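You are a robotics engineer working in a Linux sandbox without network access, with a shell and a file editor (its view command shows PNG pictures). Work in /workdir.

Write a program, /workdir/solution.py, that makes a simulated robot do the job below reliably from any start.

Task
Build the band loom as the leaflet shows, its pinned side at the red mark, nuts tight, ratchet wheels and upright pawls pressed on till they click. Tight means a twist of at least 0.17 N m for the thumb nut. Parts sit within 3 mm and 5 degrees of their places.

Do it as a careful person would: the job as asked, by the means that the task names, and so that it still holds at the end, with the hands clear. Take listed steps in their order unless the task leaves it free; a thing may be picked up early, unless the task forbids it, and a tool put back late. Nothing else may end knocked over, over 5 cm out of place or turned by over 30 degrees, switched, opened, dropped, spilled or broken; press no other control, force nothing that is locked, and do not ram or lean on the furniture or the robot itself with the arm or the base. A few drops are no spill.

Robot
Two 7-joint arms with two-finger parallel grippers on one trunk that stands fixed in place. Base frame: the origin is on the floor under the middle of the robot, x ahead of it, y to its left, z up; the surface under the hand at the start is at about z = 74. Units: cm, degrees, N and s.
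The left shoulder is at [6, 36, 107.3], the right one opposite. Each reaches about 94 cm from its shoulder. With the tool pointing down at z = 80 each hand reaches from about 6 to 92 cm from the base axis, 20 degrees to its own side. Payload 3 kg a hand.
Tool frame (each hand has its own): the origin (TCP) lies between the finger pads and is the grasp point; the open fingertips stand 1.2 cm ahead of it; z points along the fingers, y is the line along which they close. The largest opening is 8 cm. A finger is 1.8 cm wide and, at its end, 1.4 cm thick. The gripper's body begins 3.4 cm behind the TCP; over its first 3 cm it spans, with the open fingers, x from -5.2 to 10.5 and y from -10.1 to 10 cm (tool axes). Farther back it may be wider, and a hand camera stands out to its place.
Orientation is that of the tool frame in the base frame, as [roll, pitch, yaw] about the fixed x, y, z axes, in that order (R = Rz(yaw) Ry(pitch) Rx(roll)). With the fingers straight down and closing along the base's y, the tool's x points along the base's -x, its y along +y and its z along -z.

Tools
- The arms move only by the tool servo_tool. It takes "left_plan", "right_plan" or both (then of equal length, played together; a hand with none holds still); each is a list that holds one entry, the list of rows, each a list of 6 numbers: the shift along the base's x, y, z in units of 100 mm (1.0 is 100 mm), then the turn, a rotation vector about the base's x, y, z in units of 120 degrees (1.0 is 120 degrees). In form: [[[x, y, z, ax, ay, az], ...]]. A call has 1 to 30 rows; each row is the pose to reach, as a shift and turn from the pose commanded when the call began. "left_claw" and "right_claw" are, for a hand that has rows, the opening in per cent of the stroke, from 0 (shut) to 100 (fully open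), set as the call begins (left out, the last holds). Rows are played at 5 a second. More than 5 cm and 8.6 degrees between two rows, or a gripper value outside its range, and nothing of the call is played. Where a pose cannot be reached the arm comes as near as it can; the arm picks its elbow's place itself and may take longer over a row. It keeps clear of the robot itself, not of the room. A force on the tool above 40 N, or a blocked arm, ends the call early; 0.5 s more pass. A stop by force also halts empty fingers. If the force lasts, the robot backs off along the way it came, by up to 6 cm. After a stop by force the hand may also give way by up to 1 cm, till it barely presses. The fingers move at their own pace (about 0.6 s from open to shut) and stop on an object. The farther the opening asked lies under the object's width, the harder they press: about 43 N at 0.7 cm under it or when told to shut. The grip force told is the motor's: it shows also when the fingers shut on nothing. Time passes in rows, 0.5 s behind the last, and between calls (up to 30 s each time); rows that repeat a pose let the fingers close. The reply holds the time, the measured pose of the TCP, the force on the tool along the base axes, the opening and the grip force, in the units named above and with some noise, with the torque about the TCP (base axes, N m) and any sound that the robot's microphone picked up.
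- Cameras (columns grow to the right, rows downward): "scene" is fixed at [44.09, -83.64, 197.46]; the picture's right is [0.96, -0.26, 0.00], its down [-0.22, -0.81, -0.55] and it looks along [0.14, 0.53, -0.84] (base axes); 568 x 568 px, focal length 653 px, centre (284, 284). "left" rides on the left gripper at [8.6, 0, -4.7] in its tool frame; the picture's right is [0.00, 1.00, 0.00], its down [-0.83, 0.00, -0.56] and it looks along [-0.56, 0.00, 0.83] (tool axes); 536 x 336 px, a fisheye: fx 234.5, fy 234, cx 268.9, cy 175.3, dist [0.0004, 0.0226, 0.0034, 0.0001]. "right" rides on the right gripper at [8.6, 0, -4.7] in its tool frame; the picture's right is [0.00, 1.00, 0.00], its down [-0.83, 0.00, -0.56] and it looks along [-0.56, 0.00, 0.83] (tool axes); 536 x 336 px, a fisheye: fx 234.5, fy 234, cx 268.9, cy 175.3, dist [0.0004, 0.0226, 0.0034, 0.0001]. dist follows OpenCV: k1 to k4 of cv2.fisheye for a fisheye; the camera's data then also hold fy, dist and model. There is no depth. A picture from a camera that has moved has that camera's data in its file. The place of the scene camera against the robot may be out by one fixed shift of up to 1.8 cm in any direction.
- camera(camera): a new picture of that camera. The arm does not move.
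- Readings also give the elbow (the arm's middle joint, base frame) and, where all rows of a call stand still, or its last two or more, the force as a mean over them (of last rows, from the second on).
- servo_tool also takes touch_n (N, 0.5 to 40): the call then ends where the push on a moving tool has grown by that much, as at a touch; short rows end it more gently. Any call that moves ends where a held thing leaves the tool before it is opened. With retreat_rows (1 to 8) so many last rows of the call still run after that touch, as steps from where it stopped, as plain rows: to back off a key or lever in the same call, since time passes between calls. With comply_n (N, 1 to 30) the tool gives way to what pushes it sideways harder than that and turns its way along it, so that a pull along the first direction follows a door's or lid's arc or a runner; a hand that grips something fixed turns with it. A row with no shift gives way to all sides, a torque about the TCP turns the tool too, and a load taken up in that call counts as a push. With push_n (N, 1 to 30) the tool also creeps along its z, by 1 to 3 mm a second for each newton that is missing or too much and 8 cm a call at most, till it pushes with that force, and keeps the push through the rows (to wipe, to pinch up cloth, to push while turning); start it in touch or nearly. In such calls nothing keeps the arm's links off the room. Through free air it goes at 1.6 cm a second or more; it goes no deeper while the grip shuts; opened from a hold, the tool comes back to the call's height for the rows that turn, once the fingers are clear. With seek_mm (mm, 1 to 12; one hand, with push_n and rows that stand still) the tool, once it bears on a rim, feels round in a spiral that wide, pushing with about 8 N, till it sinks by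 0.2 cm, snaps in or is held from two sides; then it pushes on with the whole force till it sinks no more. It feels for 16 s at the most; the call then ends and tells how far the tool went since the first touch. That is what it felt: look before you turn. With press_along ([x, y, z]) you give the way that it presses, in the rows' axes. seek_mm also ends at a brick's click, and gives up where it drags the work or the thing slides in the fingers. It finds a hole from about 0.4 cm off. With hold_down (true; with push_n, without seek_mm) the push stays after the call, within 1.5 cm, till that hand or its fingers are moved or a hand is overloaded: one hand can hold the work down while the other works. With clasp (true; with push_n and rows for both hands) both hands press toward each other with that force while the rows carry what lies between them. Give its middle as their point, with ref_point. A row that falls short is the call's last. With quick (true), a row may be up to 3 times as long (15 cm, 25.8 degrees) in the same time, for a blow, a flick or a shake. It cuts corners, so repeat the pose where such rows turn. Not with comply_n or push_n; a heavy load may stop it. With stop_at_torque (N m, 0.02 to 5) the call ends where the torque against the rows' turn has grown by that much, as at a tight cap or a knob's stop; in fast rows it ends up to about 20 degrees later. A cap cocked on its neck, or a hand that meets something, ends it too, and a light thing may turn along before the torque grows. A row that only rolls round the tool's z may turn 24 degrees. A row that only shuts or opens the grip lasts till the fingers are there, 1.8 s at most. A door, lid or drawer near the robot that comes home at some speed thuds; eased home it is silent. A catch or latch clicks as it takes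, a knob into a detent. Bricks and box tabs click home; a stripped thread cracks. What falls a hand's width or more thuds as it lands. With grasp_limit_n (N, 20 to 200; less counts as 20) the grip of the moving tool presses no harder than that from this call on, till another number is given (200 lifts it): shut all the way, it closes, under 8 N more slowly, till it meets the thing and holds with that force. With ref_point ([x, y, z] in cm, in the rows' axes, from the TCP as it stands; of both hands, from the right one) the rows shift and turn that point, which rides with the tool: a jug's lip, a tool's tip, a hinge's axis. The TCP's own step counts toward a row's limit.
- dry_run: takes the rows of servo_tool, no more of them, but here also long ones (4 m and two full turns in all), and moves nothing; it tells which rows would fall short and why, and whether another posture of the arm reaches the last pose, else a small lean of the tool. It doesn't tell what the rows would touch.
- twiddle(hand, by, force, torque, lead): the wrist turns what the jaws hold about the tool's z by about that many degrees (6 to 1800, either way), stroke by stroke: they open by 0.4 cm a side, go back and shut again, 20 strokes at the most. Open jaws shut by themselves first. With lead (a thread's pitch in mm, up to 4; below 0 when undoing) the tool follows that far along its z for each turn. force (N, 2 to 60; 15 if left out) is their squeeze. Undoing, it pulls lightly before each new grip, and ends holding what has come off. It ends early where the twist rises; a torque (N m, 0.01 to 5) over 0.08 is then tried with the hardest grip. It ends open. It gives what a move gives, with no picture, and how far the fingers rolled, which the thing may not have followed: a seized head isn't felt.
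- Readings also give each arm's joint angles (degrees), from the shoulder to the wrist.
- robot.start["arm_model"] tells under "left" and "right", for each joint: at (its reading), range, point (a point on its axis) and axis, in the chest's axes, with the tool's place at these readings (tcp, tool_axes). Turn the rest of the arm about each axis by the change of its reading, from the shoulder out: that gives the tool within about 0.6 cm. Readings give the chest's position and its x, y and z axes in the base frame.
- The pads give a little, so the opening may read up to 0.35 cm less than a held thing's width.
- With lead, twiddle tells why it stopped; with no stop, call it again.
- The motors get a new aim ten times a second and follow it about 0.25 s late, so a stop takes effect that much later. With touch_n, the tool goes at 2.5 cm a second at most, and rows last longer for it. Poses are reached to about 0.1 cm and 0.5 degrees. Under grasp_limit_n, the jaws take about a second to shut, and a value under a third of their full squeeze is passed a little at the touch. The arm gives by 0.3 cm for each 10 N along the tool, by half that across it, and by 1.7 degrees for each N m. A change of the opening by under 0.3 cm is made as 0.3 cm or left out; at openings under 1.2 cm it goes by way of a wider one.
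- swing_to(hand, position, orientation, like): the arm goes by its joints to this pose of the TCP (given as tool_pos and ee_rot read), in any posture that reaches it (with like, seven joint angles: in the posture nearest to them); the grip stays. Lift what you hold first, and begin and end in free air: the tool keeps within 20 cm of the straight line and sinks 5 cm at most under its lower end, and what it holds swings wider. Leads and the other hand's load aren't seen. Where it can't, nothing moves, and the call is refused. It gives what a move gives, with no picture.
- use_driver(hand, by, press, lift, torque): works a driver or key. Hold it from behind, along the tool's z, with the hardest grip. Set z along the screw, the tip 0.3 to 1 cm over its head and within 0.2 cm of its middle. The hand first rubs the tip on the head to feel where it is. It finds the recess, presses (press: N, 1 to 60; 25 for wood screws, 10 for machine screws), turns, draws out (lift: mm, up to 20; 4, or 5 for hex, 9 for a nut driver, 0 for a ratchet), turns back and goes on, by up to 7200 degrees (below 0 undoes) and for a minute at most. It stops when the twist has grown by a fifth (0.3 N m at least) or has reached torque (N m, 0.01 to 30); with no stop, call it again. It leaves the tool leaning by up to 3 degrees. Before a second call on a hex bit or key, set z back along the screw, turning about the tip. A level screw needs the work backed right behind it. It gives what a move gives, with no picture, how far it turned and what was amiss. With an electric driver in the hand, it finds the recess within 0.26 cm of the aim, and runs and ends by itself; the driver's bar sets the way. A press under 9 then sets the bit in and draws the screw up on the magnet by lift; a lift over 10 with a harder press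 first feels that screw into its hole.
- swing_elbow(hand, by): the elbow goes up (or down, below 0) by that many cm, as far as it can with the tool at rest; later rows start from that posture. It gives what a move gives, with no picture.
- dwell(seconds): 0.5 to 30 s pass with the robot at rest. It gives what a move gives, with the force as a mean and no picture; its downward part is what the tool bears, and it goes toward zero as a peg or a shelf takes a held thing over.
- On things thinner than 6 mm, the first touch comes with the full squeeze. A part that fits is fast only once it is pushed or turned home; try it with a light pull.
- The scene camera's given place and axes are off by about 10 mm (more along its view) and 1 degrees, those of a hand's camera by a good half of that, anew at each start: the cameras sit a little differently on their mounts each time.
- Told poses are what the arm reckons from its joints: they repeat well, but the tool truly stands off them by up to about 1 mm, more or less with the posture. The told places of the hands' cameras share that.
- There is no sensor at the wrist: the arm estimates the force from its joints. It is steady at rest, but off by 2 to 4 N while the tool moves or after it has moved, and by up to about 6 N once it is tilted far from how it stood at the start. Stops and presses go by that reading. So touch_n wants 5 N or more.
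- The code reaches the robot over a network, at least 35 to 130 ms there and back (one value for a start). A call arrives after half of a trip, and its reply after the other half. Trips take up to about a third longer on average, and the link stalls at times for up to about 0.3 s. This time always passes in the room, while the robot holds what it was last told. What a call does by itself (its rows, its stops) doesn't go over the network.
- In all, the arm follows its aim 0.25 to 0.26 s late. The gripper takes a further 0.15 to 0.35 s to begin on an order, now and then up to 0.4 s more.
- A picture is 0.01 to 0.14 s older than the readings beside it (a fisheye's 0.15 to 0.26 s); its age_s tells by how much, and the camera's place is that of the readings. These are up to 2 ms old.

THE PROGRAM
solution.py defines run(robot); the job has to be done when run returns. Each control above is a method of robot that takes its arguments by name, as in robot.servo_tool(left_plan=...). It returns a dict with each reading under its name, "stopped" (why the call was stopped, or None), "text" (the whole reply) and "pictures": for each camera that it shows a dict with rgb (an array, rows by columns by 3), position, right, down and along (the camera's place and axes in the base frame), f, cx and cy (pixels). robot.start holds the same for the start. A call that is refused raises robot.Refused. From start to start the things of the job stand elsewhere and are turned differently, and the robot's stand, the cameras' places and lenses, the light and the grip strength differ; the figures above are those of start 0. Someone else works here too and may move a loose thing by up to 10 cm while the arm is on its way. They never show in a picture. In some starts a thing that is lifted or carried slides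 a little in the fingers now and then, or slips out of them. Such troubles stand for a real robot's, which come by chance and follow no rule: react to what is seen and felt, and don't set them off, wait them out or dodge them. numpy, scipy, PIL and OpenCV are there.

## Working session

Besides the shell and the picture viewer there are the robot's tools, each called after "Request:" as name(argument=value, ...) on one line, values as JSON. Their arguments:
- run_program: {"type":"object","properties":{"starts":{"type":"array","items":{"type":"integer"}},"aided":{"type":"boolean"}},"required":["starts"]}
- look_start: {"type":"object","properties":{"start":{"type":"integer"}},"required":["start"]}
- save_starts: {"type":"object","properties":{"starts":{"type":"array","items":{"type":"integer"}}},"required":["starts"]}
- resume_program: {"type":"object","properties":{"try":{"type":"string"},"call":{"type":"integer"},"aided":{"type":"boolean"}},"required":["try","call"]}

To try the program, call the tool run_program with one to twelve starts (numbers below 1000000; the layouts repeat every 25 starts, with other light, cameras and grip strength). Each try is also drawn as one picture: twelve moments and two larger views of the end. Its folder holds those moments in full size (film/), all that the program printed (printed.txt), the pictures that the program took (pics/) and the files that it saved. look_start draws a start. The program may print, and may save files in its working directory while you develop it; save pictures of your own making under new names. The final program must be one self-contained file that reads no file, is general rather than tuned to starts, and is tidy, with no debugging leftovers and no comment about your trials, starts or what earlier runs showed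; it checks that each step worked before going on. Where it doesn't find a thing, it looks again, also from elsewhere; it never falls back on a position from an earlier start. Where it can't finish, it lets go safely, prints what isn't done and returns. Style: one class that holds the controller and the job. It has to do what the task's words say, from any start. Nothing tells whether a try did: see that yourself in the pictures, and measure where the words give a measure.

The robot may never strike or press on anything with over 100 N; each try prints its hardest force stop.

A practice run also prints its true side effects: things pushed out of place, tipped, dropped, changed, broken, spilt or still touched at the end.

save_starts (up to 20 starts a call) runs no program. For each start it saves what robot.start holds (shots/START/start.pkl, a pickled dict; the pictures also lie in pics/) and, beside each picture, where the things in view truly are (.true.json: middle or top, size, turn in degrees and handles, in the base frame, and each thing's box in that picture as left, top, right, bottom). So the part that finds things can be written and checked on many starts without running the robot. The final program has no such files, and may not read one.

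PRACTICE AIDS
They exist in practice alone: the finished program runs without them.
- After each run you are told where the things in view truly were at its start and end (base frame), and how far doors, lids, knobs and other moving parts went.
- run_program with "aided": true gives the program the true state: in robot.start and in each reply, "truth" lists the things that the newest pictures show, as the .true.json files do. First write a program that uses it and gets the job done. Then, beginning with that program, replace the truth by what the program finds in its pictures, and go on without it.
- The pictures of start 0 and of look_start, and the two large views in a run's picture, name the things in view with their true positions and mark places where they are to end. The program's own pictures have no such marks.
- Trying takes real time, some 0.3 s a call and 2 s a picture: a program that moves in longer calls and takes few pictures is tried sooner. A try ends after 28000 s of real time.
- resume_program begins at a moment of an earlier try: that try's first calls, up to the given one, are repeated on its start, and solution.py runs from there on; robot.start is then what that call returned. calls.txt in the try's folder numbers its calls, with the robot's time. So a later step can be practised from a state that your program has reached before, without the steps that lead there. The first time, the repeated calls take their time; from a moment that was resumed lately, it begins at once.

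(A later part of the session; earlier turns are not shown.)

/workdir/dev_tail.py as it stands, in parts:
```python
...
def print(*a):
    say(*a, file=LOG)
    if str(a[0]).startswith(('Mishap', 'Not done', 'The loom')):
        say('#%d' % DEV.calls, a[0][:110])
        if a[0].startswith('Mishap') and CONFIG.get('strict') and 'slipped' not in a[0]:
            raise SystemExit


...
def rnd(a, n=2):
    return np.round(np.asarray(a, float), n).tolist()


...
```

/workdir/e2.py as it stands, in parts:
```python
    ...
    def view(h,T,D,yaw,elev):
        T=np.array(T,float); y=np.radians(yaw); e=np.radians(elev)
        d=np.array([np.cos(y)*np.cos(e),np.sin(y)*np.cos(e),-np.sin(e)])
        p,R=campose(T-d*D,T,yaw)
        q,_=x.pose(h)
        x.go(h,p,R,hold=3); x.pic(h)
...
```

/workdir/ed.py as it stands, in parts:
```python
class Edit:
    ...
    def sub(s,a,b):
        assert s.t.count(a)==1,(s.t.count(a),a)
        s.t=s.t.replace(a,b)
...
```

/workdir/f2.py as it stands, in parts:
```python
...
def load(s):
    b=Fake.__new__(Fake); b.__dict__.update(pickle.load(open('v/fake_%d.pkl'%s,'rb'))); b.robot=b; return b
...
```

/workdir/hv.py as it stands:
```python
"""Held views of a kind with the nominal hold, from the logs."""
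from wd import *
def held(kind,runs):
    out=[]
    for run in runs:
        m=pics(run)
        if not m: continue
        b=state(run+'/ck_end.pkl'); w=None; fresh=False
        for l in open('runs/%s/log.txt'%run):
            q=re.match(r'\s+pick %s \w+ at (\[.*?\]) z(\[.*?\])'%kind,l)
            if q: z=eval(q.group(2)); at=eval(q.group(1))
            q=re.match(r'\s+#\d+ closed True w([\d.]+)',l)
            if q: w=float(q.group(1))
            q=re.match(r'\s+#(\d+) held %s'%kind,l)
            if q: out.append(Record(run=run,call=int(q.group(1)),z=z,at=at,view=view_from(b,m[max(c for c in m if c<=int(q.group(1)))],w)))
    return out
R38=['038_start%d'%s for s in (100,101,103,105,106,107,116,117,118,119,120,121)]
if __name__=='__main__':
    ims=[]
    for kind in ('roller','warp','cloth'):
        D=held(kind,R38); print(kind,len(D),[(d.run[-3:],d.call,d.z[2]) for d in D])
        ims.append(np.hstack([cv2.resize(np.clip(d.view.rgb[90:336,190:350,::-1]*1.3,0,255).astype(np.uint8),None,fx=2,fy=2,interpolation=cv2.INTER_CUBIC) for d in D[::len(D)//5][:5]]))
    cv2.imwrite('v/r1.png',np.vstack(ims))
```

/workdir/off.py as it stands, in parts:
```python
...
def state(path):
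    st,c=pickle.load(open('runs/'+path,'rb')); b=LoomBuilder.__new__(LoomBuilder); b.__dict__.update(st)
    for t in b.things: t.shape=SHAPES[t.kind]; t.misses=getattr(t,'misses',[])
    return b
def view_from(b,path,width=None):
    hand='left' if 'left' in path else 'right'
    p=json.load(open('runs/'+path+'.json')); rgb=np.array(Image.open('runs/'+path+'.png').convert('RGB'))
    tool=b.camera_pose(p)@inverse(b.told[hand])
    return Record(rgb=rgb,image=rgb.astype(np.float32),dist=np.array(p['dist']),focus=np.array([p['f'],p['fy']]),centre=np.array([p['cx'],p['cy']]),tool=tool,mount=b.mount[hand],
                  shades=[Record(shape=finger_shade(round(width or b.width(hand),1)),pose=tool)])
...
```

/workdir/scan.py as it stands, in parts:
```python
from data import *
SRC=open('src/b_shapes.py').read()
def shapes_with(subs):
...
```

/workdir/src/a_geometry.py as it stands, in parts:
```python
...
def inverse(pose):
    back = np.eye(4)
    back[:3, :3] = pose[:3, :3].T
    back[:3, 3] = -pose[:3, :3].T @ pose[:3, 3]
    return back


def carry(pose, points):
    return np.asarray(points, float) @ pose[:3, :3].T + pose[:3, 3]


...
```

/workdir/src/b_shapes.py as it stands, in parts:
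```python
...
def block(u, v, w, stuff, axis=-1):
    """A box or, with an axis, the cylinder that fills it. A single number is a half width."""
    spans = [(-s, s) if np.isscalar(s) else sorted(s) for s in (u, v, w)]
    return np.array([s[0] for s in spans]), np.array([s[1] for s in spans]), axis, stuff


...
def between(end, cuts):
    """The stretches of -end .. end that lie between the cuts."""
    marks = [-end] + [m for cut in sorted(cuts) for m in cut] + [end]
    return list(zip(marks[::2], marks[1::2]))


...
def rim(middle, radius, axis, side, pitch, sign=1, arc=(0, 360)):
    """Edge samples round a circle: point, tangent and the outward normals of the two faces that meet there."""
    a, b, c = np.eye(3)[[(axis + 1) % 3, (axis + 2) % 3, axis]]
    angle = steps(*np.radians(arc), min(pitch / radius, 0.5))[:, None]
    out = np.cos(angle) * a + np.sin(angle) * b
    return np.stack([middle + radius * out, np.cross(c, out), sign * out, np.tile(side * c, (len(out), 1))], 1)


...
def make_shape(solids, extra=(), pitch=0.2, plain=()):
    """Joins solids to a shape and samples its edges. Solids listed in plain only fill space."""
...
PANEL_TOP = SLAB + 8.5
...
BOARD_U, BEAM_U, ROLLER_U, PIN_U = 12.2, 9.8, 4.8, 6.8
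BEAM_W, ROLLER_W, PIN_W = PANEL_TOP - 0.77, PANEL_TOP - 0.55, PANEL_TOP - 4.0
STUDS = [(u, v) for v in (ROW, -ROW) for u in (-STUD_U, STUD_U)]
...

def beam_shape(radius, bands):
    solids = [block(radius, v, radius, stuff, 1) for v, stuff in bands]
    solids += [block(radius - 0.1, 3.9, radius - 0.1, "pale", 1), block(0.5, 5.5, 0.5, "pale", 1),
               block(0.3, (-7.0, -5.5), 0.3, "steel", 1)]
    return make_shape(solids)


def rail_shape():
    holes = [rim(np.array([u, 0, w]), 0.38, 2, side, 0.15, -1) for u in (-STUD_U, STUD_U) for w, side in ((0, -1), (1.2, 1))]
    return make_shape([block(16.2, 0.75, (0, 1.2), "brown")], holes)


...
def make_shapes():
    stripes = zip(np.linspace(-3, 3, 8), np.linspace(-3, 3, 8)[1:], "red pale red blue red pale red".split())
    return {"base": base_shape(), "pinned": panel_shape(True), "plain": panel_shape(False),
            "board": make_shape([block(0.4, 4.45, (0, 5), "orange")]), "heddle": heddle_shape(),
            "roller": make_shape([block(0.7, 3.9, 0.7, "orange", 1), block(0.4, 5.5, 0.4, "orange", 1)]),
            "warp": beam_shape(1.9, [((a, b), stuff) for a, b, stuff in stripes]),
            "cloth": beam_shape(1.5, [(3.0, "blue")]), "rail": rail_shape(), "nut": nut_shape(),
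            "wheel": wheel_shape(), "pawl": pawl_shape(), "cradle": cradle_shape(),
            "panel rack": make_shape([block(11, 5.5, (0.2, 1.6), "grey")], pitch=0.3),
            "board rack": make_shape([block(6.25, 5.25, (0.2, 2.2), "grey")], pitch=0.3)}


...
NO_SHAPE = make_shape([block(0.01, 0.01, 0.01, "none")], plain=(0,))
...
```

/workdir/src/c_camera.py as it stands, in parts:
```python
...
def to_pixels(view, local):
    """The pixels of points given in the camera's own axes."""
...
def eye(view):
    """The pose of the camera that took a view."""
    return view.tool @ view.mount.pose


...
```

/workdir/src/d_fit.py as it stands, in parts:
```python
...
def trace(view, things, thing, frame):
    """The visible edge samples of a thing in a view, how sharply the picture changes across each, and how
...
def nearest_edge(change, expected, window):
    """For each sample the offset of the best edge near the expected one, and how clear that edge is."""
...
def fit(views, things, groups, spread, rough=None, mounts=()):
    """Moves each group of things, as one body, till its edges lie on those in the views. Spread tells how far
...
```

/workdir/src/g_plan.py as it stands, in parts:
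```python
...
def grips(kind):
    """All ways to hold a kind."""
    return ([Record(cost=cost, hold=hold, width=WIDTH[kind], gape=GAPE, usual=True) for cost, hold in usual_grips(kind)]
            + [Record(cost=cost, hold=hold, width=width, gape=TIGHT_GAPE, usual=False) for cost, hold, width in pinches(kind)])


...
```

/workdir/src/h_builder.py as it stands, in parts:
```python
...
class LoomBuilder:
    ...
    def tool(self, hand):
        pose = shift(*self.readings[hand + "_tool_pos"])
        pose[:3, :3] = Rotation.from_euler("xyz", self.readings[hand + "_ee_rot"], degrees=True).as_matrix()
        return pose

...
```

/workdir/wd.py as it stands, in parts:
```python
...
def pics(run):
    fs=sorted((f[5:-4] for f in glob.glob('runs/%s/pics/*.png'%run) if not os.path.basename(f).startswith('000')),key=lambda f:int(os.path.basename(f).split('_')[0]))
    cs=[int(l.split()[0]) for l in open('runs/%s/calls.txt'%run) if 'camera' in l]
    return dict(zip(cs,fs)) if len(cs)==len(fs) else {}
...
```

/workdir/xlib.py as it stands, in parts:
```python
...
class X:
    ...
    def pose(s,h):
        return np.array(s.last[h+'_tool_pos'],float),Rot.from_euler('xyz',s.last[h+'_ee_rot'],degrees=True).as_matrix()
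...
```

View /workdir/v/r1.png

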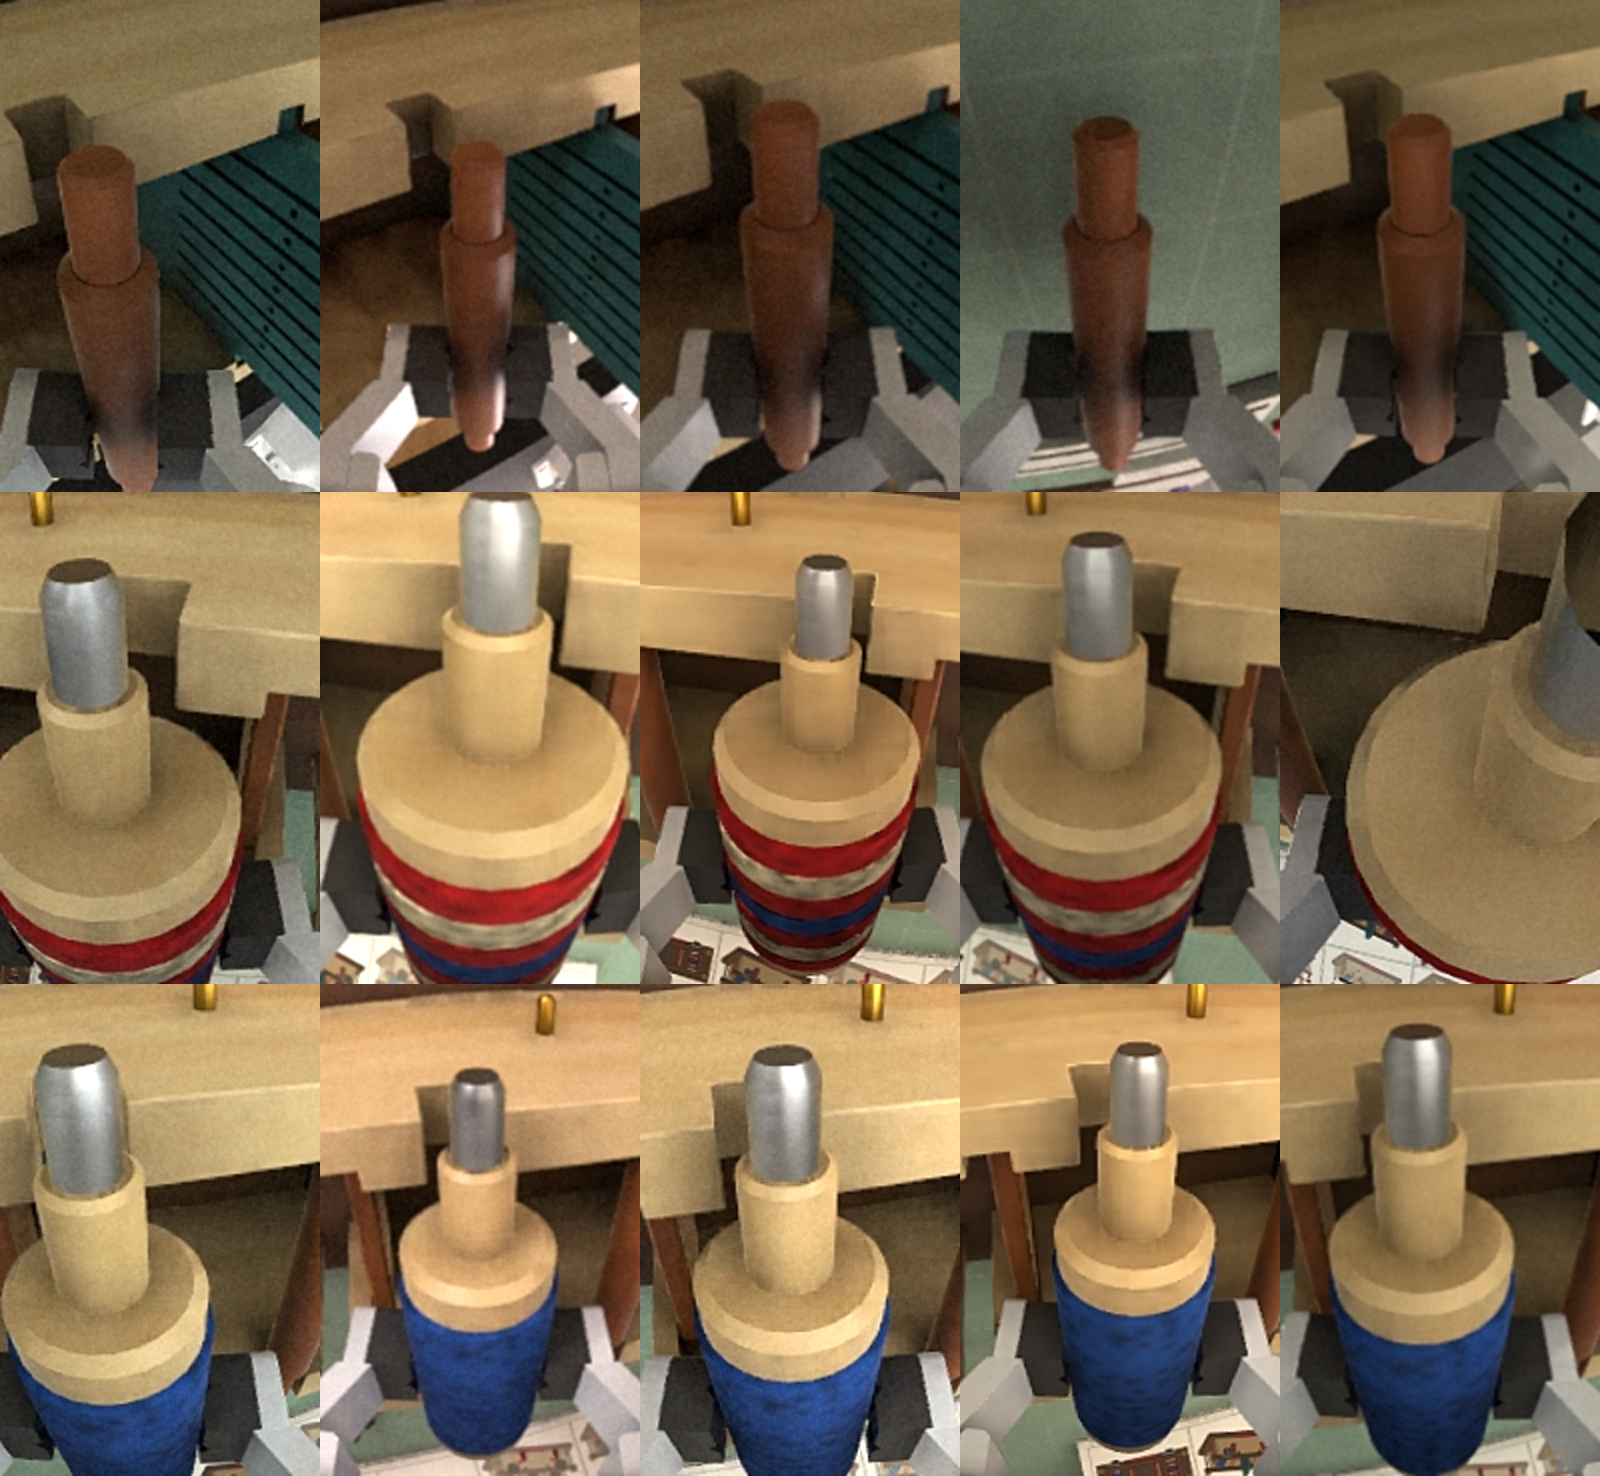

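```bash
cd /workdir && cat > cal2.py <<'E'
from hv import *
def bev(r,v,b,stuff,bl=None):
    lo,hi=(-v,v) if np.isscalar(v) else v; bl=bl or b
    return [block(r,(lo+bl,hi-bl),r,stuff,1),block(r-b,(lo,hi),r-b,stuff,1)]
def roller(p):
    extra=[rim(np.array([0,s*p['L'],0]),p['r']+.005,1,s,0.2) for s in (-1,1)] if p['j']>0 else []
    return make_shape(bev(p['R'],p['L'],p['B'],'orange')+bev(p['r'],p['l'],p['b'],'orange'),extra)
def beam(R,bands):
    def f(p):
        if bands==7: e=np.linspace(-p['S'],p['S'],8); bs=[block(p['R'],(a,b),p['R'],'red',1) for a,b in zip(e,e[1:])]
        else: bs=[block(p['R'],p['S'],p['R'],'blue',1)]
        return make_shape(bs+bev(p['C'],p['L'],p['B'],'pale')+bev(p['r'],p['l'],p['b'],'pale')+bev(p['a'],(-p['A'],0),p['c'],'steel',p['d']))
    return f
kind=sys.argv[1]
make,P={'roller':(roller,dict(R=.7,L=3.9,B=.12,r=.4,l=5.5,b=.1,j=1)),
 'warp':(beam(1.9,7),dict(R=1.9,S=3,C=1.8,L=3.9,B=.15,r=.5,l=5.5,b=.1,a=.3,A=7,c=.08,d=.3)),
 'cloth':(beam(1.5,1),dict(R=1.5,S=3,C=1.4,L=3.9,B=.15,r=.5,l=5.5,b=.1,a=.3,A=7,c=.08,d=.3))}[kind]
D=[d for d in held(kind,R38) if d.z[2]<-.99][::2 if kind=='roller' else 1]
sh=make(P)
def run_fit(d,shape,pose,rough):
    t=Record(shape=shape,pose=pose.copy(),kind=kind); g=[Record(shape=NO_SHAPE,pose=d.view.tool.copy()),t]
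    o=fit([d.view],[t],[g],(0.15,0.03,0.1,0.1,0.5,0.3),rough)[0]
    tr=trace(d.view,[t],t,t.pose); f,c=nearest_edge(tr.change,np.zeros(len(tr.weight)),2.5)
    return o.share,t.pose,float((tr.weight*c*np.exp(-f**2/1.0)).sum()/tr.weight.sum())
for d in D:
    c=[run_fit(d,sh,d.view.tool@inverse(g.hold),(0.12,0.02,0.1,0.01,0.3,0.1)) for g in grips(kind) if g.usual and g.hold[2,2]<-.999]
    d.share,d.pose,_=max(c,key=lambda x:x[0])
print([round(d.share,2) for d in D]); D=[d for d in D if d.share>.55]
def score(P,keep=False):
    s=make(P); r=[run_fit(d,s,d.pose,None) for d in D]
    if keep:
        for d,x in zip(D,r): d.pose=x[1]; d.share=x[0]
    return np.mean([x[2] for x in r])
best=score(P,True)
for step in (.05,.03,.015):
    for k in P:
        if k=='j': continue
        for sg in (1,-1):
            ok=False
            while True:
                Q=dict(P); Q[k]=round(P[k]+sg*step*(.4 if k in 'RrCa' else 1),3)
                if Q[k]<=0.01: break
                s=score(Q)
                if s>best+.002: best,P,ok=s,Q,True
                else: break
            if ok: break
    best=score(P,True); print(step,round(best,3),P,np.mean([d.share for d in D]).round(2),flush=True)
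print([rnd((inverse(d.view.tool)@d.pose)[:3,3]) for d in D])
E
(timeout 550 python3 cal2.py roller > o_r.txt 2>&1 &) ; timeout 270 python3 cal2.py warp; timeout 270 python3 cal2.py cloth; cat o_r.txt
```

```text
[np.float64(0.57), np.float64(0.61), np.float64(0.56), np.float64(0.59), np.float64(0.57), np.float64(0.53), np.float64(0.56), np.float64(0.58), np.float64(0.33), np.float64(0.26), np.float64(0.54), np.float64(0.52)]
0.05 0.595 {'R': 1.92, 'S': 3, 'C': 1.8, 'L': 3.85, 'B': 0.2, 'r': 0.54, 'l': 5.5, 'b': 0.1, 'a': 0.3, 'A': 7, 'c': 0.08, 'd': 0.3} 0.66
0.03 0.67 {'R': 1.932, 'S': 2.91, 'C': 1.8, 'L': 3.88, 'B': 0.2, 'r': 0.516, 'l': 5.5, 'b': 0.1, 'a': 0.3, 'A': 7, 'c': 0.08, 'd': 0.3} 0.74
0.015 0.678 {'R': 1.926, 'S': 2.91, 'C': 1.8, 'L': 3.88, 'B': 0.2, 'r': 0.516, 'l': 5.515, 'b': 0.1, 'a': 0.3, 'A': 7, 'c': 0.08, 'd': 0.3} 0.74
[[-0.09, -0.01, 0.35], [-0.16, 0.05, 0.42], [-0.12, 0.04, 0.28], [-0.12, 0.01, 0.28], [-0.03, 0.03, 0.38], [-0.05, -0.01, 0.28], [0.32, 0.03, 0.35]]
[np.float64(0.59), np.float64(0.32), np.float64(0.55), np.float64(0.57), np.float64(0.62), np.float64(0.58), np.float64(0.57), np.float64(0.53), np.float64(0.53), np.float64(0.58), np.float64(0.52), np.float64(0.54)]
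0.05 0.614 {'R': 1.52, 'S': 2.95, 'C': 1.4, 'L': 3.85, 'B': 0.2, 'r': 0.52, 'l': 5.55, 'b': 0.1, 'a': 0.3, 'A': 7.05, 'c': 0.08, 'd': 0.3} 0.67
0.03 0.668 {'R': 1.532, 'S': 2.86, 'C': 1.4, 'L': 3.88, 'B': 0.2, 'r': 0.556, 'l': 5.55, 'b': 0.1, 'a': 0.3, 'A': 7.05, 'c': 0.08, 'd': 0.3} 0.73
0.015 0.687 {'R': 1.52, 'S': 2.875, 'C': 1.394, 'L': 3.88, 'B': 0.2, 'r': 0.556, 'l': 5.55, 'b': 0.1, 'a': 0.3, 'A': 7.05, 'c': 0.08, 'd': 0.3} 0.75
[[-0.03, -0.01, 0.35], [-0.02, 0.04, 0.35], [-0.09, 0.0, 0.71], [-0.09, -0.01, 0.33], [0.03, 0.03, 0.38], [0.23, 0.02, 0.37]]
[np.float64(0.61), np.float64(0.54), np.float64(0.61), np.float64(0.57), np.float64(0.56), np.float64(0.58), np.float64(0.57), np.float64(0.62), np.float64(0.53), np.float64(0.54), np.float64(0.61), np.float64(0.63), np.float64(0.61), np.float64(0.59), np.float64(0.63), np.float64(0.58), np.float64(0.56)]
0.05 0.696 {'R': 0.68, 'L': 3.9, 'B': 0.22, 'r': 0.44, 'l': 5.45, 'b': 0.1, 'j': 1} 0.78
0.03 0.732 {'R': 0.692, 'L': 3.9, 'B': 0.22, 'r': 0.44, 'l': 5.45, 'b': 0.1, 'j': 1} 0.81
0.015 0.737 {'R': 0.692, 'L': 3.915, 'B': 0.22, 'r': 0.44, 'l': 5.45, 'b': 0.1, 'j': 1} 0.81
[[0.25, 0.02, 0.69], [0.02, -0.0, 0.56], [0.2, 0.05, 0.62], [0.25, 0.03, 0.65], [0.15, 0.01, 0.71], [0.29, -0.01, 0.56], [-0.15, -0.01, 0.85], [0.18, 0.02, 0.66], [0.29, 0.03, 0.59], [0.21, -0.01, 0.72], [0.06, -0.01, 0.72], [0.17, -0.0, 0.64], [0.21, 0.01, 0.7], [0.23, 0.0, 0.61]]
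```

```bash
cd /workdir && cat > t1.py <<'E'
from wd import *
m=pics('038_start107')
cs=[c for c in m if 312<c<=329 or 354<c<=371]; print(cs)
vs,things,part=pickle.load(open('runs/038_start107/fallen_329.pkl','rb'))
b=state('038_start107/ck_end.pkl')
ims=[]
for c in cs[:7]:
    v=view_from(b,m[c],2.5)
    p=to_pixels(v,carry(inverse(eye(v)),np.array([[77.9,-9.0,74.7]])))[0].astype(int)
    im=cv2.getRectSubPix(v.rgb[:,:,::-1].copy(),(190,190),(float(p[0]),float(p[1])))
    ims.append(cv2.resize(im,None,fx=3,fy=3,interpolation=cv2.INTER_CUBIC))
cv2.imwrite('v/r1.png',np.vstack([np.hstack(ims[:3]),np.hstack(ims[3:6])]))
E
python3 t1.py; grep -h -i -A6 '"roller\|beam' shots/0/pics/*scene.true.json 2>/dev/null | tr -d ' \n' | cut -c1-900; ls shots | head -3; ls shots/0 shots/0/* | head
```

```text
[315, 322, 326, 329, 355, 358, 361, 365, 368, 371]
{"time_s":0.0,"things":[{"name":"loombase","centre":[72.5,-10.0,80.5],"size":[33.0,14.0,13.0],"yaw":-90.0,"tilt":0,"foot_top_z":[74.0,87.0],"box":[306,183,379,346]},{"name":"pinnedsidepanel","centre":[72.3,11.2,79.3],"size":[27.0,9.9,2.6],"yaw":-1.0,"tilt":90,"foot_top_z":[74.4,84.3],"box":[302,161,359,198]},{"name":"plainsidepanel","centre":[72.4,17.8,79.3],"size":[27.0,1.5,9.9],"yaw":179.0,"tilt":0,"foot_top_z":[74.4,84.3],"box":[237,143,352,177]},{"name":"endboard","centre":[77.9,38.6,76.9],"size":[0.8,8.9,5.0],"yaw":-91.0,"tilt":0,"foot_top_z":[74.4,79.4],"box":[278,105,307,119]},{"name":"endboard","centre":[77.8,33.9,76.9],"size":[0.8,8.9,5.0],"yaw":-91.0,"tilt":0,"foot_top_z":[74.4,79.4],"box":[281,118,306,131]},{"name":"rigidheddle","centre":[77.7,28.9,82.2],"size":[0.6,8.9,15.6],"yaw":-91.0,"tilt":2,"foot_top_z":[74.4,90.0],"box":[286,99,322,144]},{"name":"warpbeam","centre":[70.
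0
1
10
shots/0/start.pkl

shots/0:
pics
start.pkl

shots/0/pics:
000_left.json
000_left.png
000_left.true.json
```

View /workdir/v/r1.png

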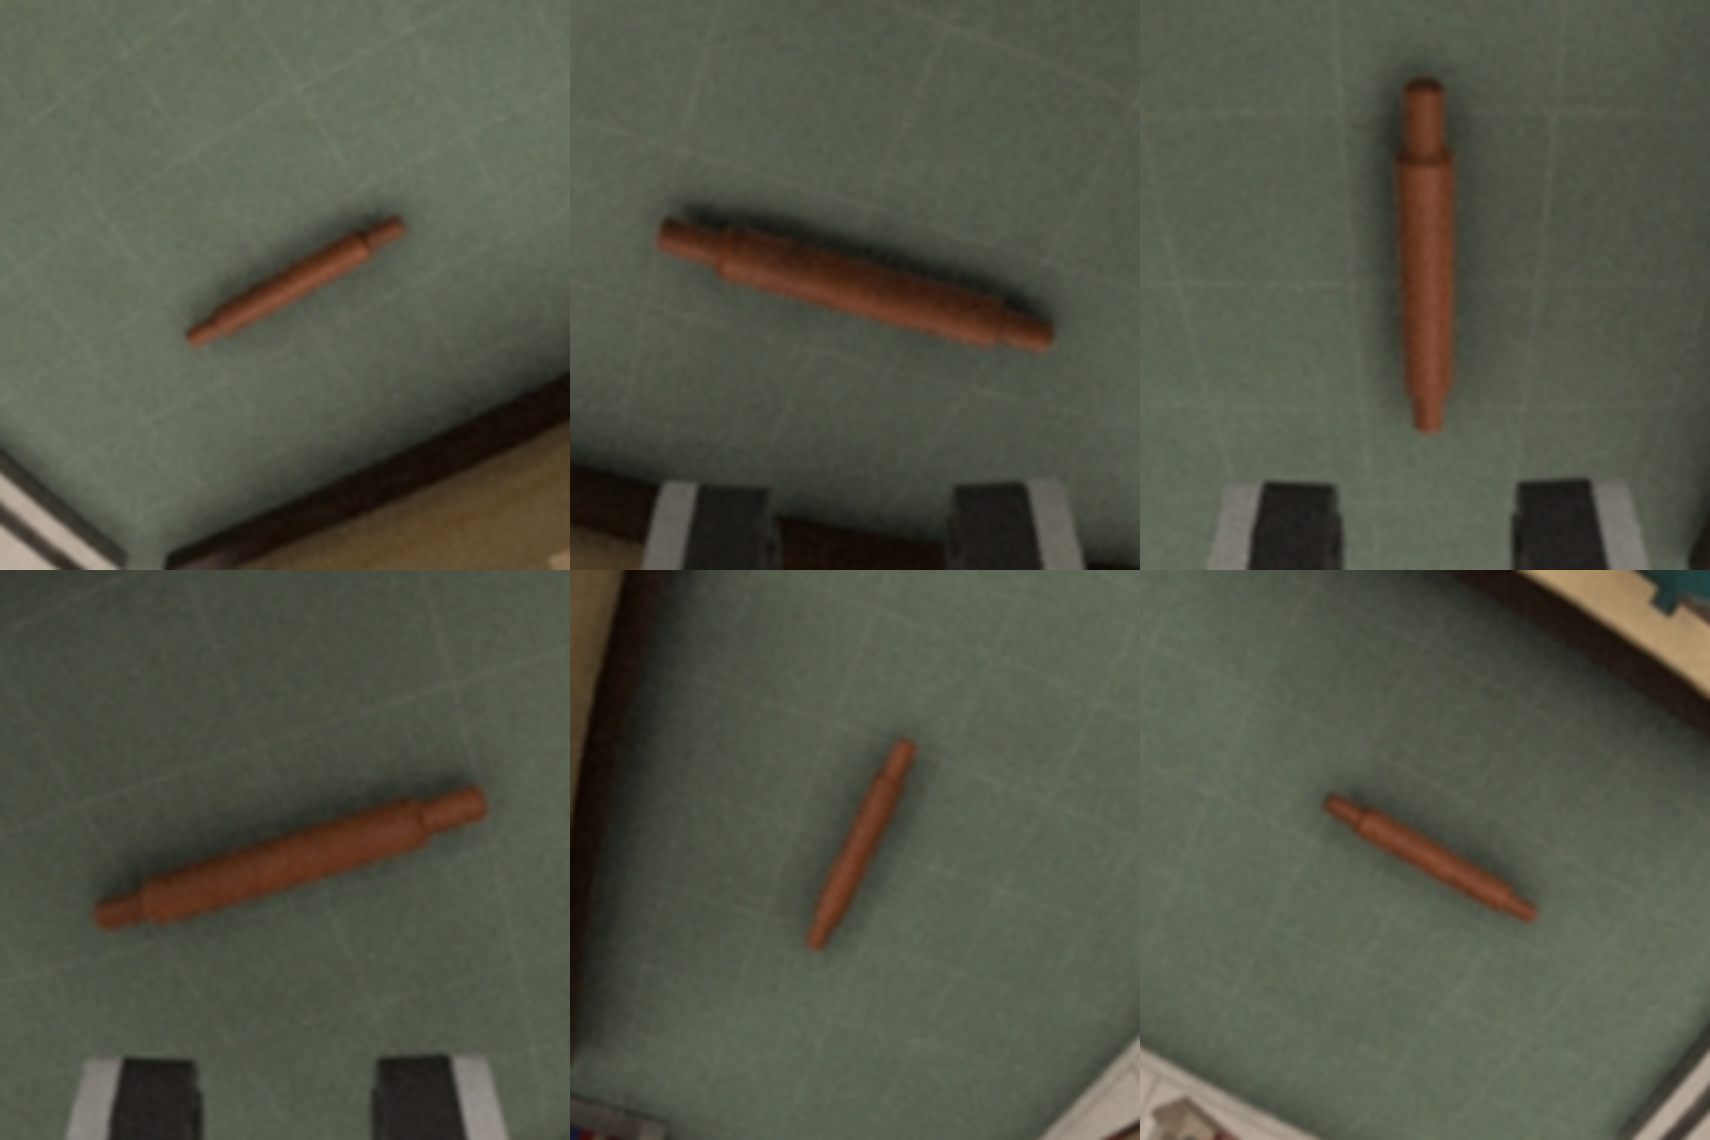

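```bash
cd /workdir && cp -r src old/src_0103d && python3 - <<'E'
from ed import *
with Edit('src/b_shapes.py') as e:
    e.between('def beam_shape(radius, bands):','def rail_shape():','''def bevelled(radius, length, bevel, stuff):
    """The solids of a cylinder along v, of this half length, with bevelled rims."""
    return [block(radius, length - bevel, radius, stuff, 1), block(radius - bevel, length, radius - bevel, stuff, 1)]


def beam_shape(radius, stuffs):
    marks = np.linspace(-2.9, 2.9, len(stuffs) + 1)
    bands = [block(radius + 0.02, span, radius + 0.02, stuff, 1) for span, stuff in zip(zip(marks, marks[1:]), stuffs)]
    axle = [block(0.3, (-6.7, 0), 0.3, "steel", 1), block(0.22, (-7.0, 0), 0.22, "steel", 1)]
    return make_shape(bands + bevelled(radius - 0.1, 3.9, 0.2, "pale") + bevelled(0.55, 5.5, 0.1, "pale") + axle)


''')
    e.sub('''    stripes = zip(np.linspace(-3, 3, 8), np.linspace(-3, 3, 8)[1:], "red pale red blue red pale red".split())\n''','')
    e.sub('''make_shape([block(0.7, 3.9, 0.7, "orange", 1), block(0.4, 5.5, 0.4, "orange", 1)])''','''make_shape(bevelled(0.7, 3.9, 0.2, "orange") + bevelled(0.45, 5.5, 0.1, "orange"))''')
    e.sub('''beam_shape(1.9, [((a, b), stuff) for a, b, stuff in stripes])''','''beam_shape(1.9, "red pale red blue red pale red".split())''')
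    e.sub('''beam_shape(1.5, [(3.0, "blue")])''','''beam_shape(1.5, ["blue"])''')
    e.sub('PANEL_TOP - 0.77, PANEL_TOP - 0.55','PANEL_TOP - 0.75, PANEL_TOP - 0.5')
E
cat ed.py; sed -n 158,180p src/b_shapes.py; cat src/e_find.py
```

```text
class Edit:
    def __init__(s,p): s.p='/workdir/'+p; s.t=open(s.p).read()
    def __enter__(s): return s
    def __exit__(s,e,*a):
        if e is None: open(s.p,'w').write(s.t)
    def sub(s,a,b):
        assert s.t.count(a)==1,(s.t.count(a),a)
        s.t=s.t.replace(a,b)
    def between(s,a,b,new):
        assert s.t.count(a)==1,(s.t.count(a),a)
        i=s.t.index(a); j=s.t.index(b,i+1) if b else len(s.t); s.t=s.t[:i]+new+s.t[j:]
    return make_shape(solids, extra, plain=(1, 2, 3))


def bevelled(radius, length, bevel, stuff):
    """The solids of a cylinder along v, of this half length, with bevelled rims."""
    return [block(radius, length - bevel, radius, stuff, 1), block(radius - bevel, length, radius - bevel, stuff, 1)]


def beam_shape(radius, stuffs):
    marks = np.linspace(-2.9, 2.9, len(stuffs) + 1)
    bands = [block(radius + 0.02, span, radius + 0.02, stuff, 1) for span, stuff in zip(zip(marks, marks[1:]), stuffs)]
    axle = [block(0.3, (-6.7, 0), 0.3, "steel", 1), block(0.22, (-7.0, 0), 0.22, "steel", 1)]
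    return make_shape(bands + bevelled(radius - 0.1, 3.9, 0.2, "pale") + bevelled(0.55, 5.5, 0.1, "pale") + axle)


def rail_shape():
    holes = [rim(np.array([u, 0, w]), 0.38, 2, side, 0.15, -1) for u in (-STUD_U, STUD_U) for w, side in ((0, -1), (1.2, 1))]
    return make_shape([block(16.2, 0.75, (0, 1.2), "brown")], holes)


def nut_shape():
    holes = [rim(np.array([0, 0, w]), 0.33, 2, side, 0.12, -1) for w, side in ((0, -1), (1.2, 1))]
    return make_shape([block(1.2, 1.2, (0.3, 1.2), "brass", 2), block(0.7, 0.7, (0, 0.3), "brass", 2)], holes, 0.12)

# ---------------------------------------------------------------- finding things by colour

# Means and spreads of log red/green, log blue/green and log brightness, all against the table's colour.
TINTS = {"table": ((0.0, 0.0, -0.1), (0.06, 0.06, 0.35)), "brown": ((0.41, -0.08, -0.15), (0.08, 0.07, 0.3)),
         "red": ((1.25, 0.1, 0.25), (0.3, 0.1, 0.35)), "orange": ((0.6, -0.24, 0.0), (0.09, 0.09, 0.35)),
         "blue": ((-0.45, 0.72, 0.05), (0.17, 0.17, 0.35)), "pale": ((0.29, -0.22, 0.3), (0.06, 0.08, 0.3)),
         "teal": ((-0.5, 0.12, -0.4), (0.2, 0.07, 0.35)), "black": ((0.12, 0.1, -1.1), (0.09, 0.09, 0.3)),
         "grey": ((0.13, 0.1, 0.2), (0.05, 0.05, 0.35)), "brass": ((0.34, -0.78, 0.25), (0.12, 0.18, 0.45))}
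CELL = 0.3
# The heights in its own frame at which each kind is looked for, and its main colour.
LOOKS = {"base": ((1.9,), "brown"), "pinned": ((8.2, 4.0), "pale"), "plain": ((8.2, 4.0), "pale"),
         "heddle": ((13.0, 4.0), "teal"), "board": ((4.6, 2.8), "orange"), "warp": ((0.5,), "red"), "cloth": ((0.5,), "blue"),
         "roller": ((0.2,), "orange"), "rail": ((1.0,), "brown"), "wheel": ((0.6,), "black"), "pawl": ((0.9,), "red"),
         "nut": ((0.9,), "brass"), "panel rack": ((), "grey"), "board rack": ((2.1,), "grey"), "cradle": ((3.2,), "grey")}
# The turn about the upright after which a kind looks the same again.
PERIOD = {"board": 180, "heddle": 180, "roller": 180, "rail": 180, "wheel": 22.5, "nut": 15}
ROLLING = ("roller", "warp", "cloth")
# How far off a thing that stands on the table may be, and how far to search for it; the same for one that lies anyhow.
FLAT, ROUGH = (1, 1, 0.05, 0.1, 0.1, 3), (0.4, 0.4, 0.01, 0.01, 0.01, 2)
ADRIFT, ADRIFT_ROUGH = (0.4, 0.4, 0.4, 8, 8, 8), (0.25, 0.25, 0.25, 3, 3, 3)
# The same for a thin part that leans in the slot of its rack.
LEANING, LEANING_ROUGH = (0.3, 0.02, 0.02, 0.05, 2, 0.5), (0.2, 0.01, 0.01, 0.01, 1.2, 0.3)
# What stands in each rack, and where.
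RACKED = {"panel rack": [("pinned", lying(0, -3, 0, 1.8)), ("plain", lying(0, 3, 180, 1.8))],
          "board rack": [("heddle", lying(4.9, 0, 0, 0.4)), ("board", lying(-0.05, 0, 0, 0.4)), ("board", lying(-4.7, 0, 0, 0.4))],
          "cradle": [("warp", lying(-8.3, 0, 0, 2.95)), ("cloth", lying(-2.3, 0, 0, 2.95)),
                     ("roller", lying(3.7, 0, 0, 2.95)), ("roller", lying(8.7, 0, 0, 2.95))]}


def level_grid(box, height, cell=CELL):
    x, y = np.meshgrid(np.arange(box[0], box[1], cell), np.arange(box[2], box[3], cell))
    return np.stack([x, y, np.full_like(x, height)], -1)


def table_colour(views):
    colours = []
    for view in views:
        pixels = project(view, level_grid((58, 95, -65, 65), TABLE, 1.0))
        colours.append(sample(view.image, pixels)[in_picture(view, pixels)] + 1)
    colours = np.concatenate(colours)
    green = colours[:, 1] / colours[:, 0]
    return np.median(colours[(green > np.percentile(green, 50)) & (green < np.percentile(green, 90))], axis=0)


def tints(view):
    """For each named colour, how likely each pixel is to show it."""
    if not hasattr(view, "tints"):
        log = np.log((cv2.GaussianBlur(view.image, (3, 3), 0.7) + 1) / view.mount.table)
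        traits = np.stack([log[..., 0] - log[..., 1], log[..., 2] - log[..., 1], log.max(2)], -1)
        odds = {name: (1 + (((traits - mean) / spread) ** 2).sum(2) / 6) ** -4 for name, (mean, spread) in TINTS.items()}
        total = sum(odds.values()) + 0.003
        view.tints = {name: (value / total).astype(np.float32) for name, value in odds.items()}
    return view.tints


def unexplained(view, things):
    """A mask of the pixels that show none of the things."""
    rows, columns = view.rgb.shape[:2]
    pixels = np.stack(np.meshgrid(np.arange(1, columns, 3), np.arange(1, rows, 3)), -1)
    camera = eye(view)
    far = carry(camera, 150 * to_rays(view, pixels.reshape(-1, 2)))
    free = in_picture(view, pixels) & ~hidden(far, camera[:3, 3], view.shades + things).reshape(pixels.shape[:2])
    return cv2.resize(free.astype(np.float32), (columns, rows))


def plan_of(views, masks, grid, stuffs):
    """For each colour, how well the views agree that it is found at the points of a grid."""
    sums, total = dict.fromkeys(stuffs, 0.0), 0.1
    for view, mask in zip(views, masks):
        pixels = project(view, grid)
        weight = sample(mask, pixels, cv2.BORDER_CONSTANT) * np.minimum(1, 35 / np.linalg.norm(grid - eye(view)[:3, 3], axis=2)) ** 3
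        total = total + weight
        for stuff in stuffs:
            sums[stuff] = sums[stuff] + weight * sample(tints(view)[stuff], pixels)
    return {stuff: (value / total).astype(np.float32) for stuff, value in sums.items()}


def stencil(thing, offset, height, patch):
    """For each colour, the weights that a level cut through a thing gives to a patch of the plan."""
    depth = depth_in(thing.shape, carry(inverse(offset), patch.reshape(-1, 3)) * (1, 1, 0) + (0, 0, height))
    inside, stuff = depth.min(1).reshape(patch.shape[:2]) < 0.02, thing.shape.stuff[depth.argmin(1)].reshape(patch.shape[:2])
    away = cv2.distanceTransform((~inside).astype(np.uint8), cv2.DIST_L2, 3) * CELL
    cuts = {s: inside & (stuff == s) for s in TINTS if (inside & (stuff == s)).sum() > 8}
    weights = {s: cut / cut.sum() / len(cuts) for s, cut in cuts.items()}
    ring = (away > 0.4) & (away < 1.3)
    weights[LOOKS[thing.kind][1]] -= 0.6 * ring / ring.sum()
    return weights


def likeliest(views, others, group, box):
    """The merit and the pose of the place in a box where the colours of a group show best, its first thing
    standing upright at the height it has now. What the other things explain is left out."""
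    level = group[0].pose[2, 3]
    offsets = [inverse(group[0].pose) @ thing.pose for thing in group]
    size = max(np.hypot(*carry(offset, thing.shape.skin)[:, :2].T).max() for thing, offset in zip(group, offsets))
    size = np.ceil((size + 1.3) / CELL) * CELL
    patch = level_grid((-size, size + CELL / 2, -size, size + CELL / 2), 0.0)
    masks = [unexplained(view, others) for view in views]
    layers = []
    for thing, offset in zip(group, offsets):
        for height in LOOKS[thing.kind][0]:
            weights = stencil(thing, offset, height, patch)
            grid = level_grid(box, level + offset[2, 3] + height)
            layers.append([(plan, weights[stuff]) for stuff, plan in plan_of(views, masks, grid, weights).items()])
    best = (-1.0, group[0].pose)
    for yaw in np.arange(0, PERIOD.get(group[0].kind, 360), np.clip(45 / size, 2.5, 10)):
        twist = cv2.getRotationMatrix2D((len(patch) // 2,) * 2, -float(yaw), 1)
        merit = sum(cv2.filter2D(plan, -1, cv2.warpAffine(weights, twist, patch.shape[:2]), borderType=cv2.BORDER_CONSTANT)
                    for layer in layers for plan, weights in layer) / len(layers)
        if merit.max() > best[0]:
            best = (float(merit.max()), lying(*grid.reshape(-1, 3)[merit.argmax(), :2], yaw, level))
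    return best


def inner_points(shape):
    """Points just under a shape's skin, and the colour of each."""
    owner = depth_in(shape, shape.skin).argmin(1)
    return shape.skin + np.clip(shape.middle[owner] - shape.skin, -0.2, 0.2), shape.stuff[owner]


def solids_of(thing, stuff):
    """The thing without its solids of other colours."""
    shape, keep = thing.shape, thing.shape.stuff == stuff
    return Record(pose=thing.pose, shape=Record(middle=shape.middle[keep], half=shape.half[keep], axis=shape.axis[keep],
                                                low=shape.low, high=shape.high))


def evidence(views, others, stuff, box, cell):
    """How strongly the views speak for something new of one colour at each point of a grid over the table."""
    grid = np.stack([level_grid(box, height, cell) for height in TABLE + np.arange(cell / 2, 18, cell)])
    total = 0.0
    for view in views:
        new = cv2.erode(unexplained(view, [solids_of(thing, stuff) for thing in others if stuff in thing.shape.stuff]), np.ones((3, 3)))
        support = tints(view)[stuff] - 0.35
        image = np.maximum(support, 0) * new + 1.5 * np.minimum(support, 0) * unexplained(view, others)
        total = total + np.stack([sample(image, project(view, layer), cv2.BORDER_CONSTANT) for layer in grid])
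    return total / len(views), grid


def likeliest_pose(views, others, part, box, table):
    """The pose, in any attitude, in which a part's main colour shows best within a box and over the table."""
    chance, stuff, cell = np.random.default_rng(len(views)), LOOKS[part.kind][1], 0.3 if box[3] - box[2] < 70 else 0.45
    merit, grid = evidence(views, others, stuff, box, cell)
    over_table = cv2.fillConvexPoly(np.zeros(merit.shape[1:], np.uint8), np.int32((table.outline - grid[0, 0, 0, :2]) / cell), 1)
    merit = np.where(cv2.dilate(over_table, np.ones((15, 15))), merit, np.minimum(merit, 0))
    odds = np.maximum(merit - 0.3 * merit.max(), 0).ravel().astype(float) ** 2 + 1e-12
    spots = grid.reshape(-1, 3)[chance.choice(len(odds), 12000, p=odds / odds.sum())]
    merit = np.pad(merit, 1, constant_values=-0.5)
    points, stuffs = inner_points(part.shape)
    points = chance.permutation(points[stuffs == stuff])[:120] - part.shape.centre
    levers = np.sqrt((points ** 2).sum(1).mean() - (points ** 2).mean(0))
    level = Rotation.from_euler("z", chance.uniform(0, 7, (len(spots), 1))) * Rotation.create_group("O")[chance.integers(24, size=len(spots))]
    turns = Rotation.concatenate([level[::2], Rotation.random(len(spots) // 2, 0)])
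    places = spots - turns.apply(points[chance.integers(len(points), size=len(spots))])
    for scale in np.geomspace(0.15 * levers.max() + 0.5, 0.06, 16):
        cells = np.rint((points @ turns.inv().as_matrix() + places[:, None] - grid[0, 0, 0]) / cell + 1).astype(int)
        x, y, z = np.clip(cells, 0, np.array(merit.shape[::-1]) - 1).T
        best = np.argsort(-merit[z, y, x].mean(0))[:int(8 + 80 * scale)]
        parents = np.concatenate([best, chance.choice(best, 3000)])
        noise = scale * chance.normal(size=(len(parents), 6)) * chance.random((len(parents), 1))
        noise[:len(best)] = 0
        turns, places = turns[parents] * Rotation.from_rotvec(noise[:, 3:] / levers), places[parents] + noise[:, :3]
    return shift(*places[0]) @ turn(*turns[0].as_rotvec(degrees=True)) @ shift(*-part.shape.centre)


def attitudes(part):
    """Poses in which a part fills about the space that it fills now, each with whether it lies flat on the table."""
    shape, found = part.shape, []
    space = cKDTree(carry(part.pose, shape.skin))
    for quarter, flat in product(Rotation.create_group("O").as_rotvec(degrees=True), (True, False)):
        pose = part.pose @ shift(*shape.centre) @ turn(*quarter)
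        if flat:
            axis = np.abs(pose[2, :3]).argmax()
            tilt = Rotation.align_vectors([UP], [pose[:3, axis] * np.sign(pose[2, axis])])[0]
            pose = moved(pose, np.append(np.zeros(3), tilt.as_rotvec(degrees=True)))
        pose = pose @ shift(*-shape.centre)
        pose = moved(pose, UP * flat * (TABLE - carry(pose, shape.skin)[:, 2].min()))
        if space.query(carry(pose, shape.skin))[0].mean() < 0.75:
            found.append((pose, flat))
    return found


def fit_fallen(views, things, part):
    """Fits a part that may lie in any attitude near its pose. Where in doubt, it lies flat and upright.
    Gives the share of its edges that were found."""
    tries = []
    for part.pose, flat in attitudes(part):
        group = [Record(shape=NO_SHAPE, pose=shift(*carry(part.pose, part.shape.centre))), part]
        found = fit(views, things, [group], *((FLAT, ROUGH) if flat else (ADRIFT, ADRIFT_ROUGH)))[0]
        merit = found.share + 0.5 * colour_share(views, things, part)[0] + 0.08 * flat + 0.05 * part.pose[2, 2]
        tries.append((merit, found.share, part.pose))
    _, share, part.pose = max(tries, key=lambda entry: entry[0])
    if part.kind in ROLLING:
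        part.pose = part.pose @ turn(y=np.degrees(np.arctan2(part.pose[2, 0], part.pose[2, 2])))
    return share


def colour_share(views, things, thing):
    """How much of what the views should show of a thing has the thing's colours, and how many samples tell."""
    shape, inner, found = thing.shape, inner_points(thing.shape)[0], []
    for view in views:
        camera, points = eye(view)[:3, 3], carry(thing.pose, inner)
        pixels = project(view, points)
        keep = in_picture(view, pixels) & ~hidden(points, camera, view.shades + [t for t in things if t is not thing])
        start = carry(inverse(thing.pose), camera)
        stuffs = shape.stuff[ray_hits(shape, start, inner - start).argmin(1)]
        for stuff in set(stuffs[keep]) & set(TINTS):
            found += list(sample(tints(view)[stuff], pixels[None, keep & (stuffs == stuff)])[0])
    return float(np.sum(found) / max(len(found), 1)), len(found)


def pins_seen(views, things, panel):
    """How much brass shows where a panel would have its pins."""
    points = carry(panel.pose, [(u, v, PIN_W - SLAB) for u in (-PIN_U, PIN_U) for v in (-1.2, -1.45, -1.7)])
    others = [thing for thing in things if thing is not panel] + [Record(shape=SHAPES["plain"], pose=panel.pose)]
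    found = []
    for view in views:
        pixels = project(view, points)
        keep = in_picture(view, pixels) & ~hidden(points, eye(view)[:3, 3], others + view.shades, grow=0.05)
        found += list(sample(tints(view)["brass"], pixels[None])[0][keep])
    return np.sum(found) / max(len(found), 1)


def table_plan(views, things):
    """The polygon round the table top, and the points in it where something stands that is no part of the job."""
    grid = level_grid((40, 100, -95, 95), TABLE, 0.5)
    agreed = plan_of(views, [unexplained(view, things) for view in views], grid, ["table"])["table"]
    bare, covered = (cv2.morphologyEx(mask.astype(np.uint8), cv2.MORPH_OPEN, np.ones((5, 5), np.uint8)) for mask in (agreed > 0.5, agreed < 0.2))
    _, labels, sizes, _ = cv2.connectedComponentsWithStats(bare)
    border = cv2.convexHull(grid[labels == 1 + sizes[1:, cv2.CC_STAT_AREA].argmax()][:, :2].astype(np.float32))
    points = grid[covered > 0][:, :2]
    strange = cKDTree(cloud(things)[:, :2]).query(points)[0] > 5
    return Record(outline=border, clutter=points[strange & [cv2.pointPolygonTest(border, tuple(point), True) > 1.5 for point in points]])


def new_thing(kind, pose, rack=None):
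    """A thing of the job. Its rack is what it stands in and moves with; the base is the rack of seated parts.
    It is lost from a fall till it is found, and astray till it is taken up again. Its misses are the failed tries to take it."""
    return Record(kind=kind, shape=SHAPES[kind], pose=pose, rack=rack, lost=False, astray=False, misses=[])


def put_at(group, pose):
    """Moves a group of things as one body, so that the first has this pose."""
    change = pose @ np.linalg.inv(group[0].pose)
    for thing in group:
        thing.pose = change @ thing.pose
```

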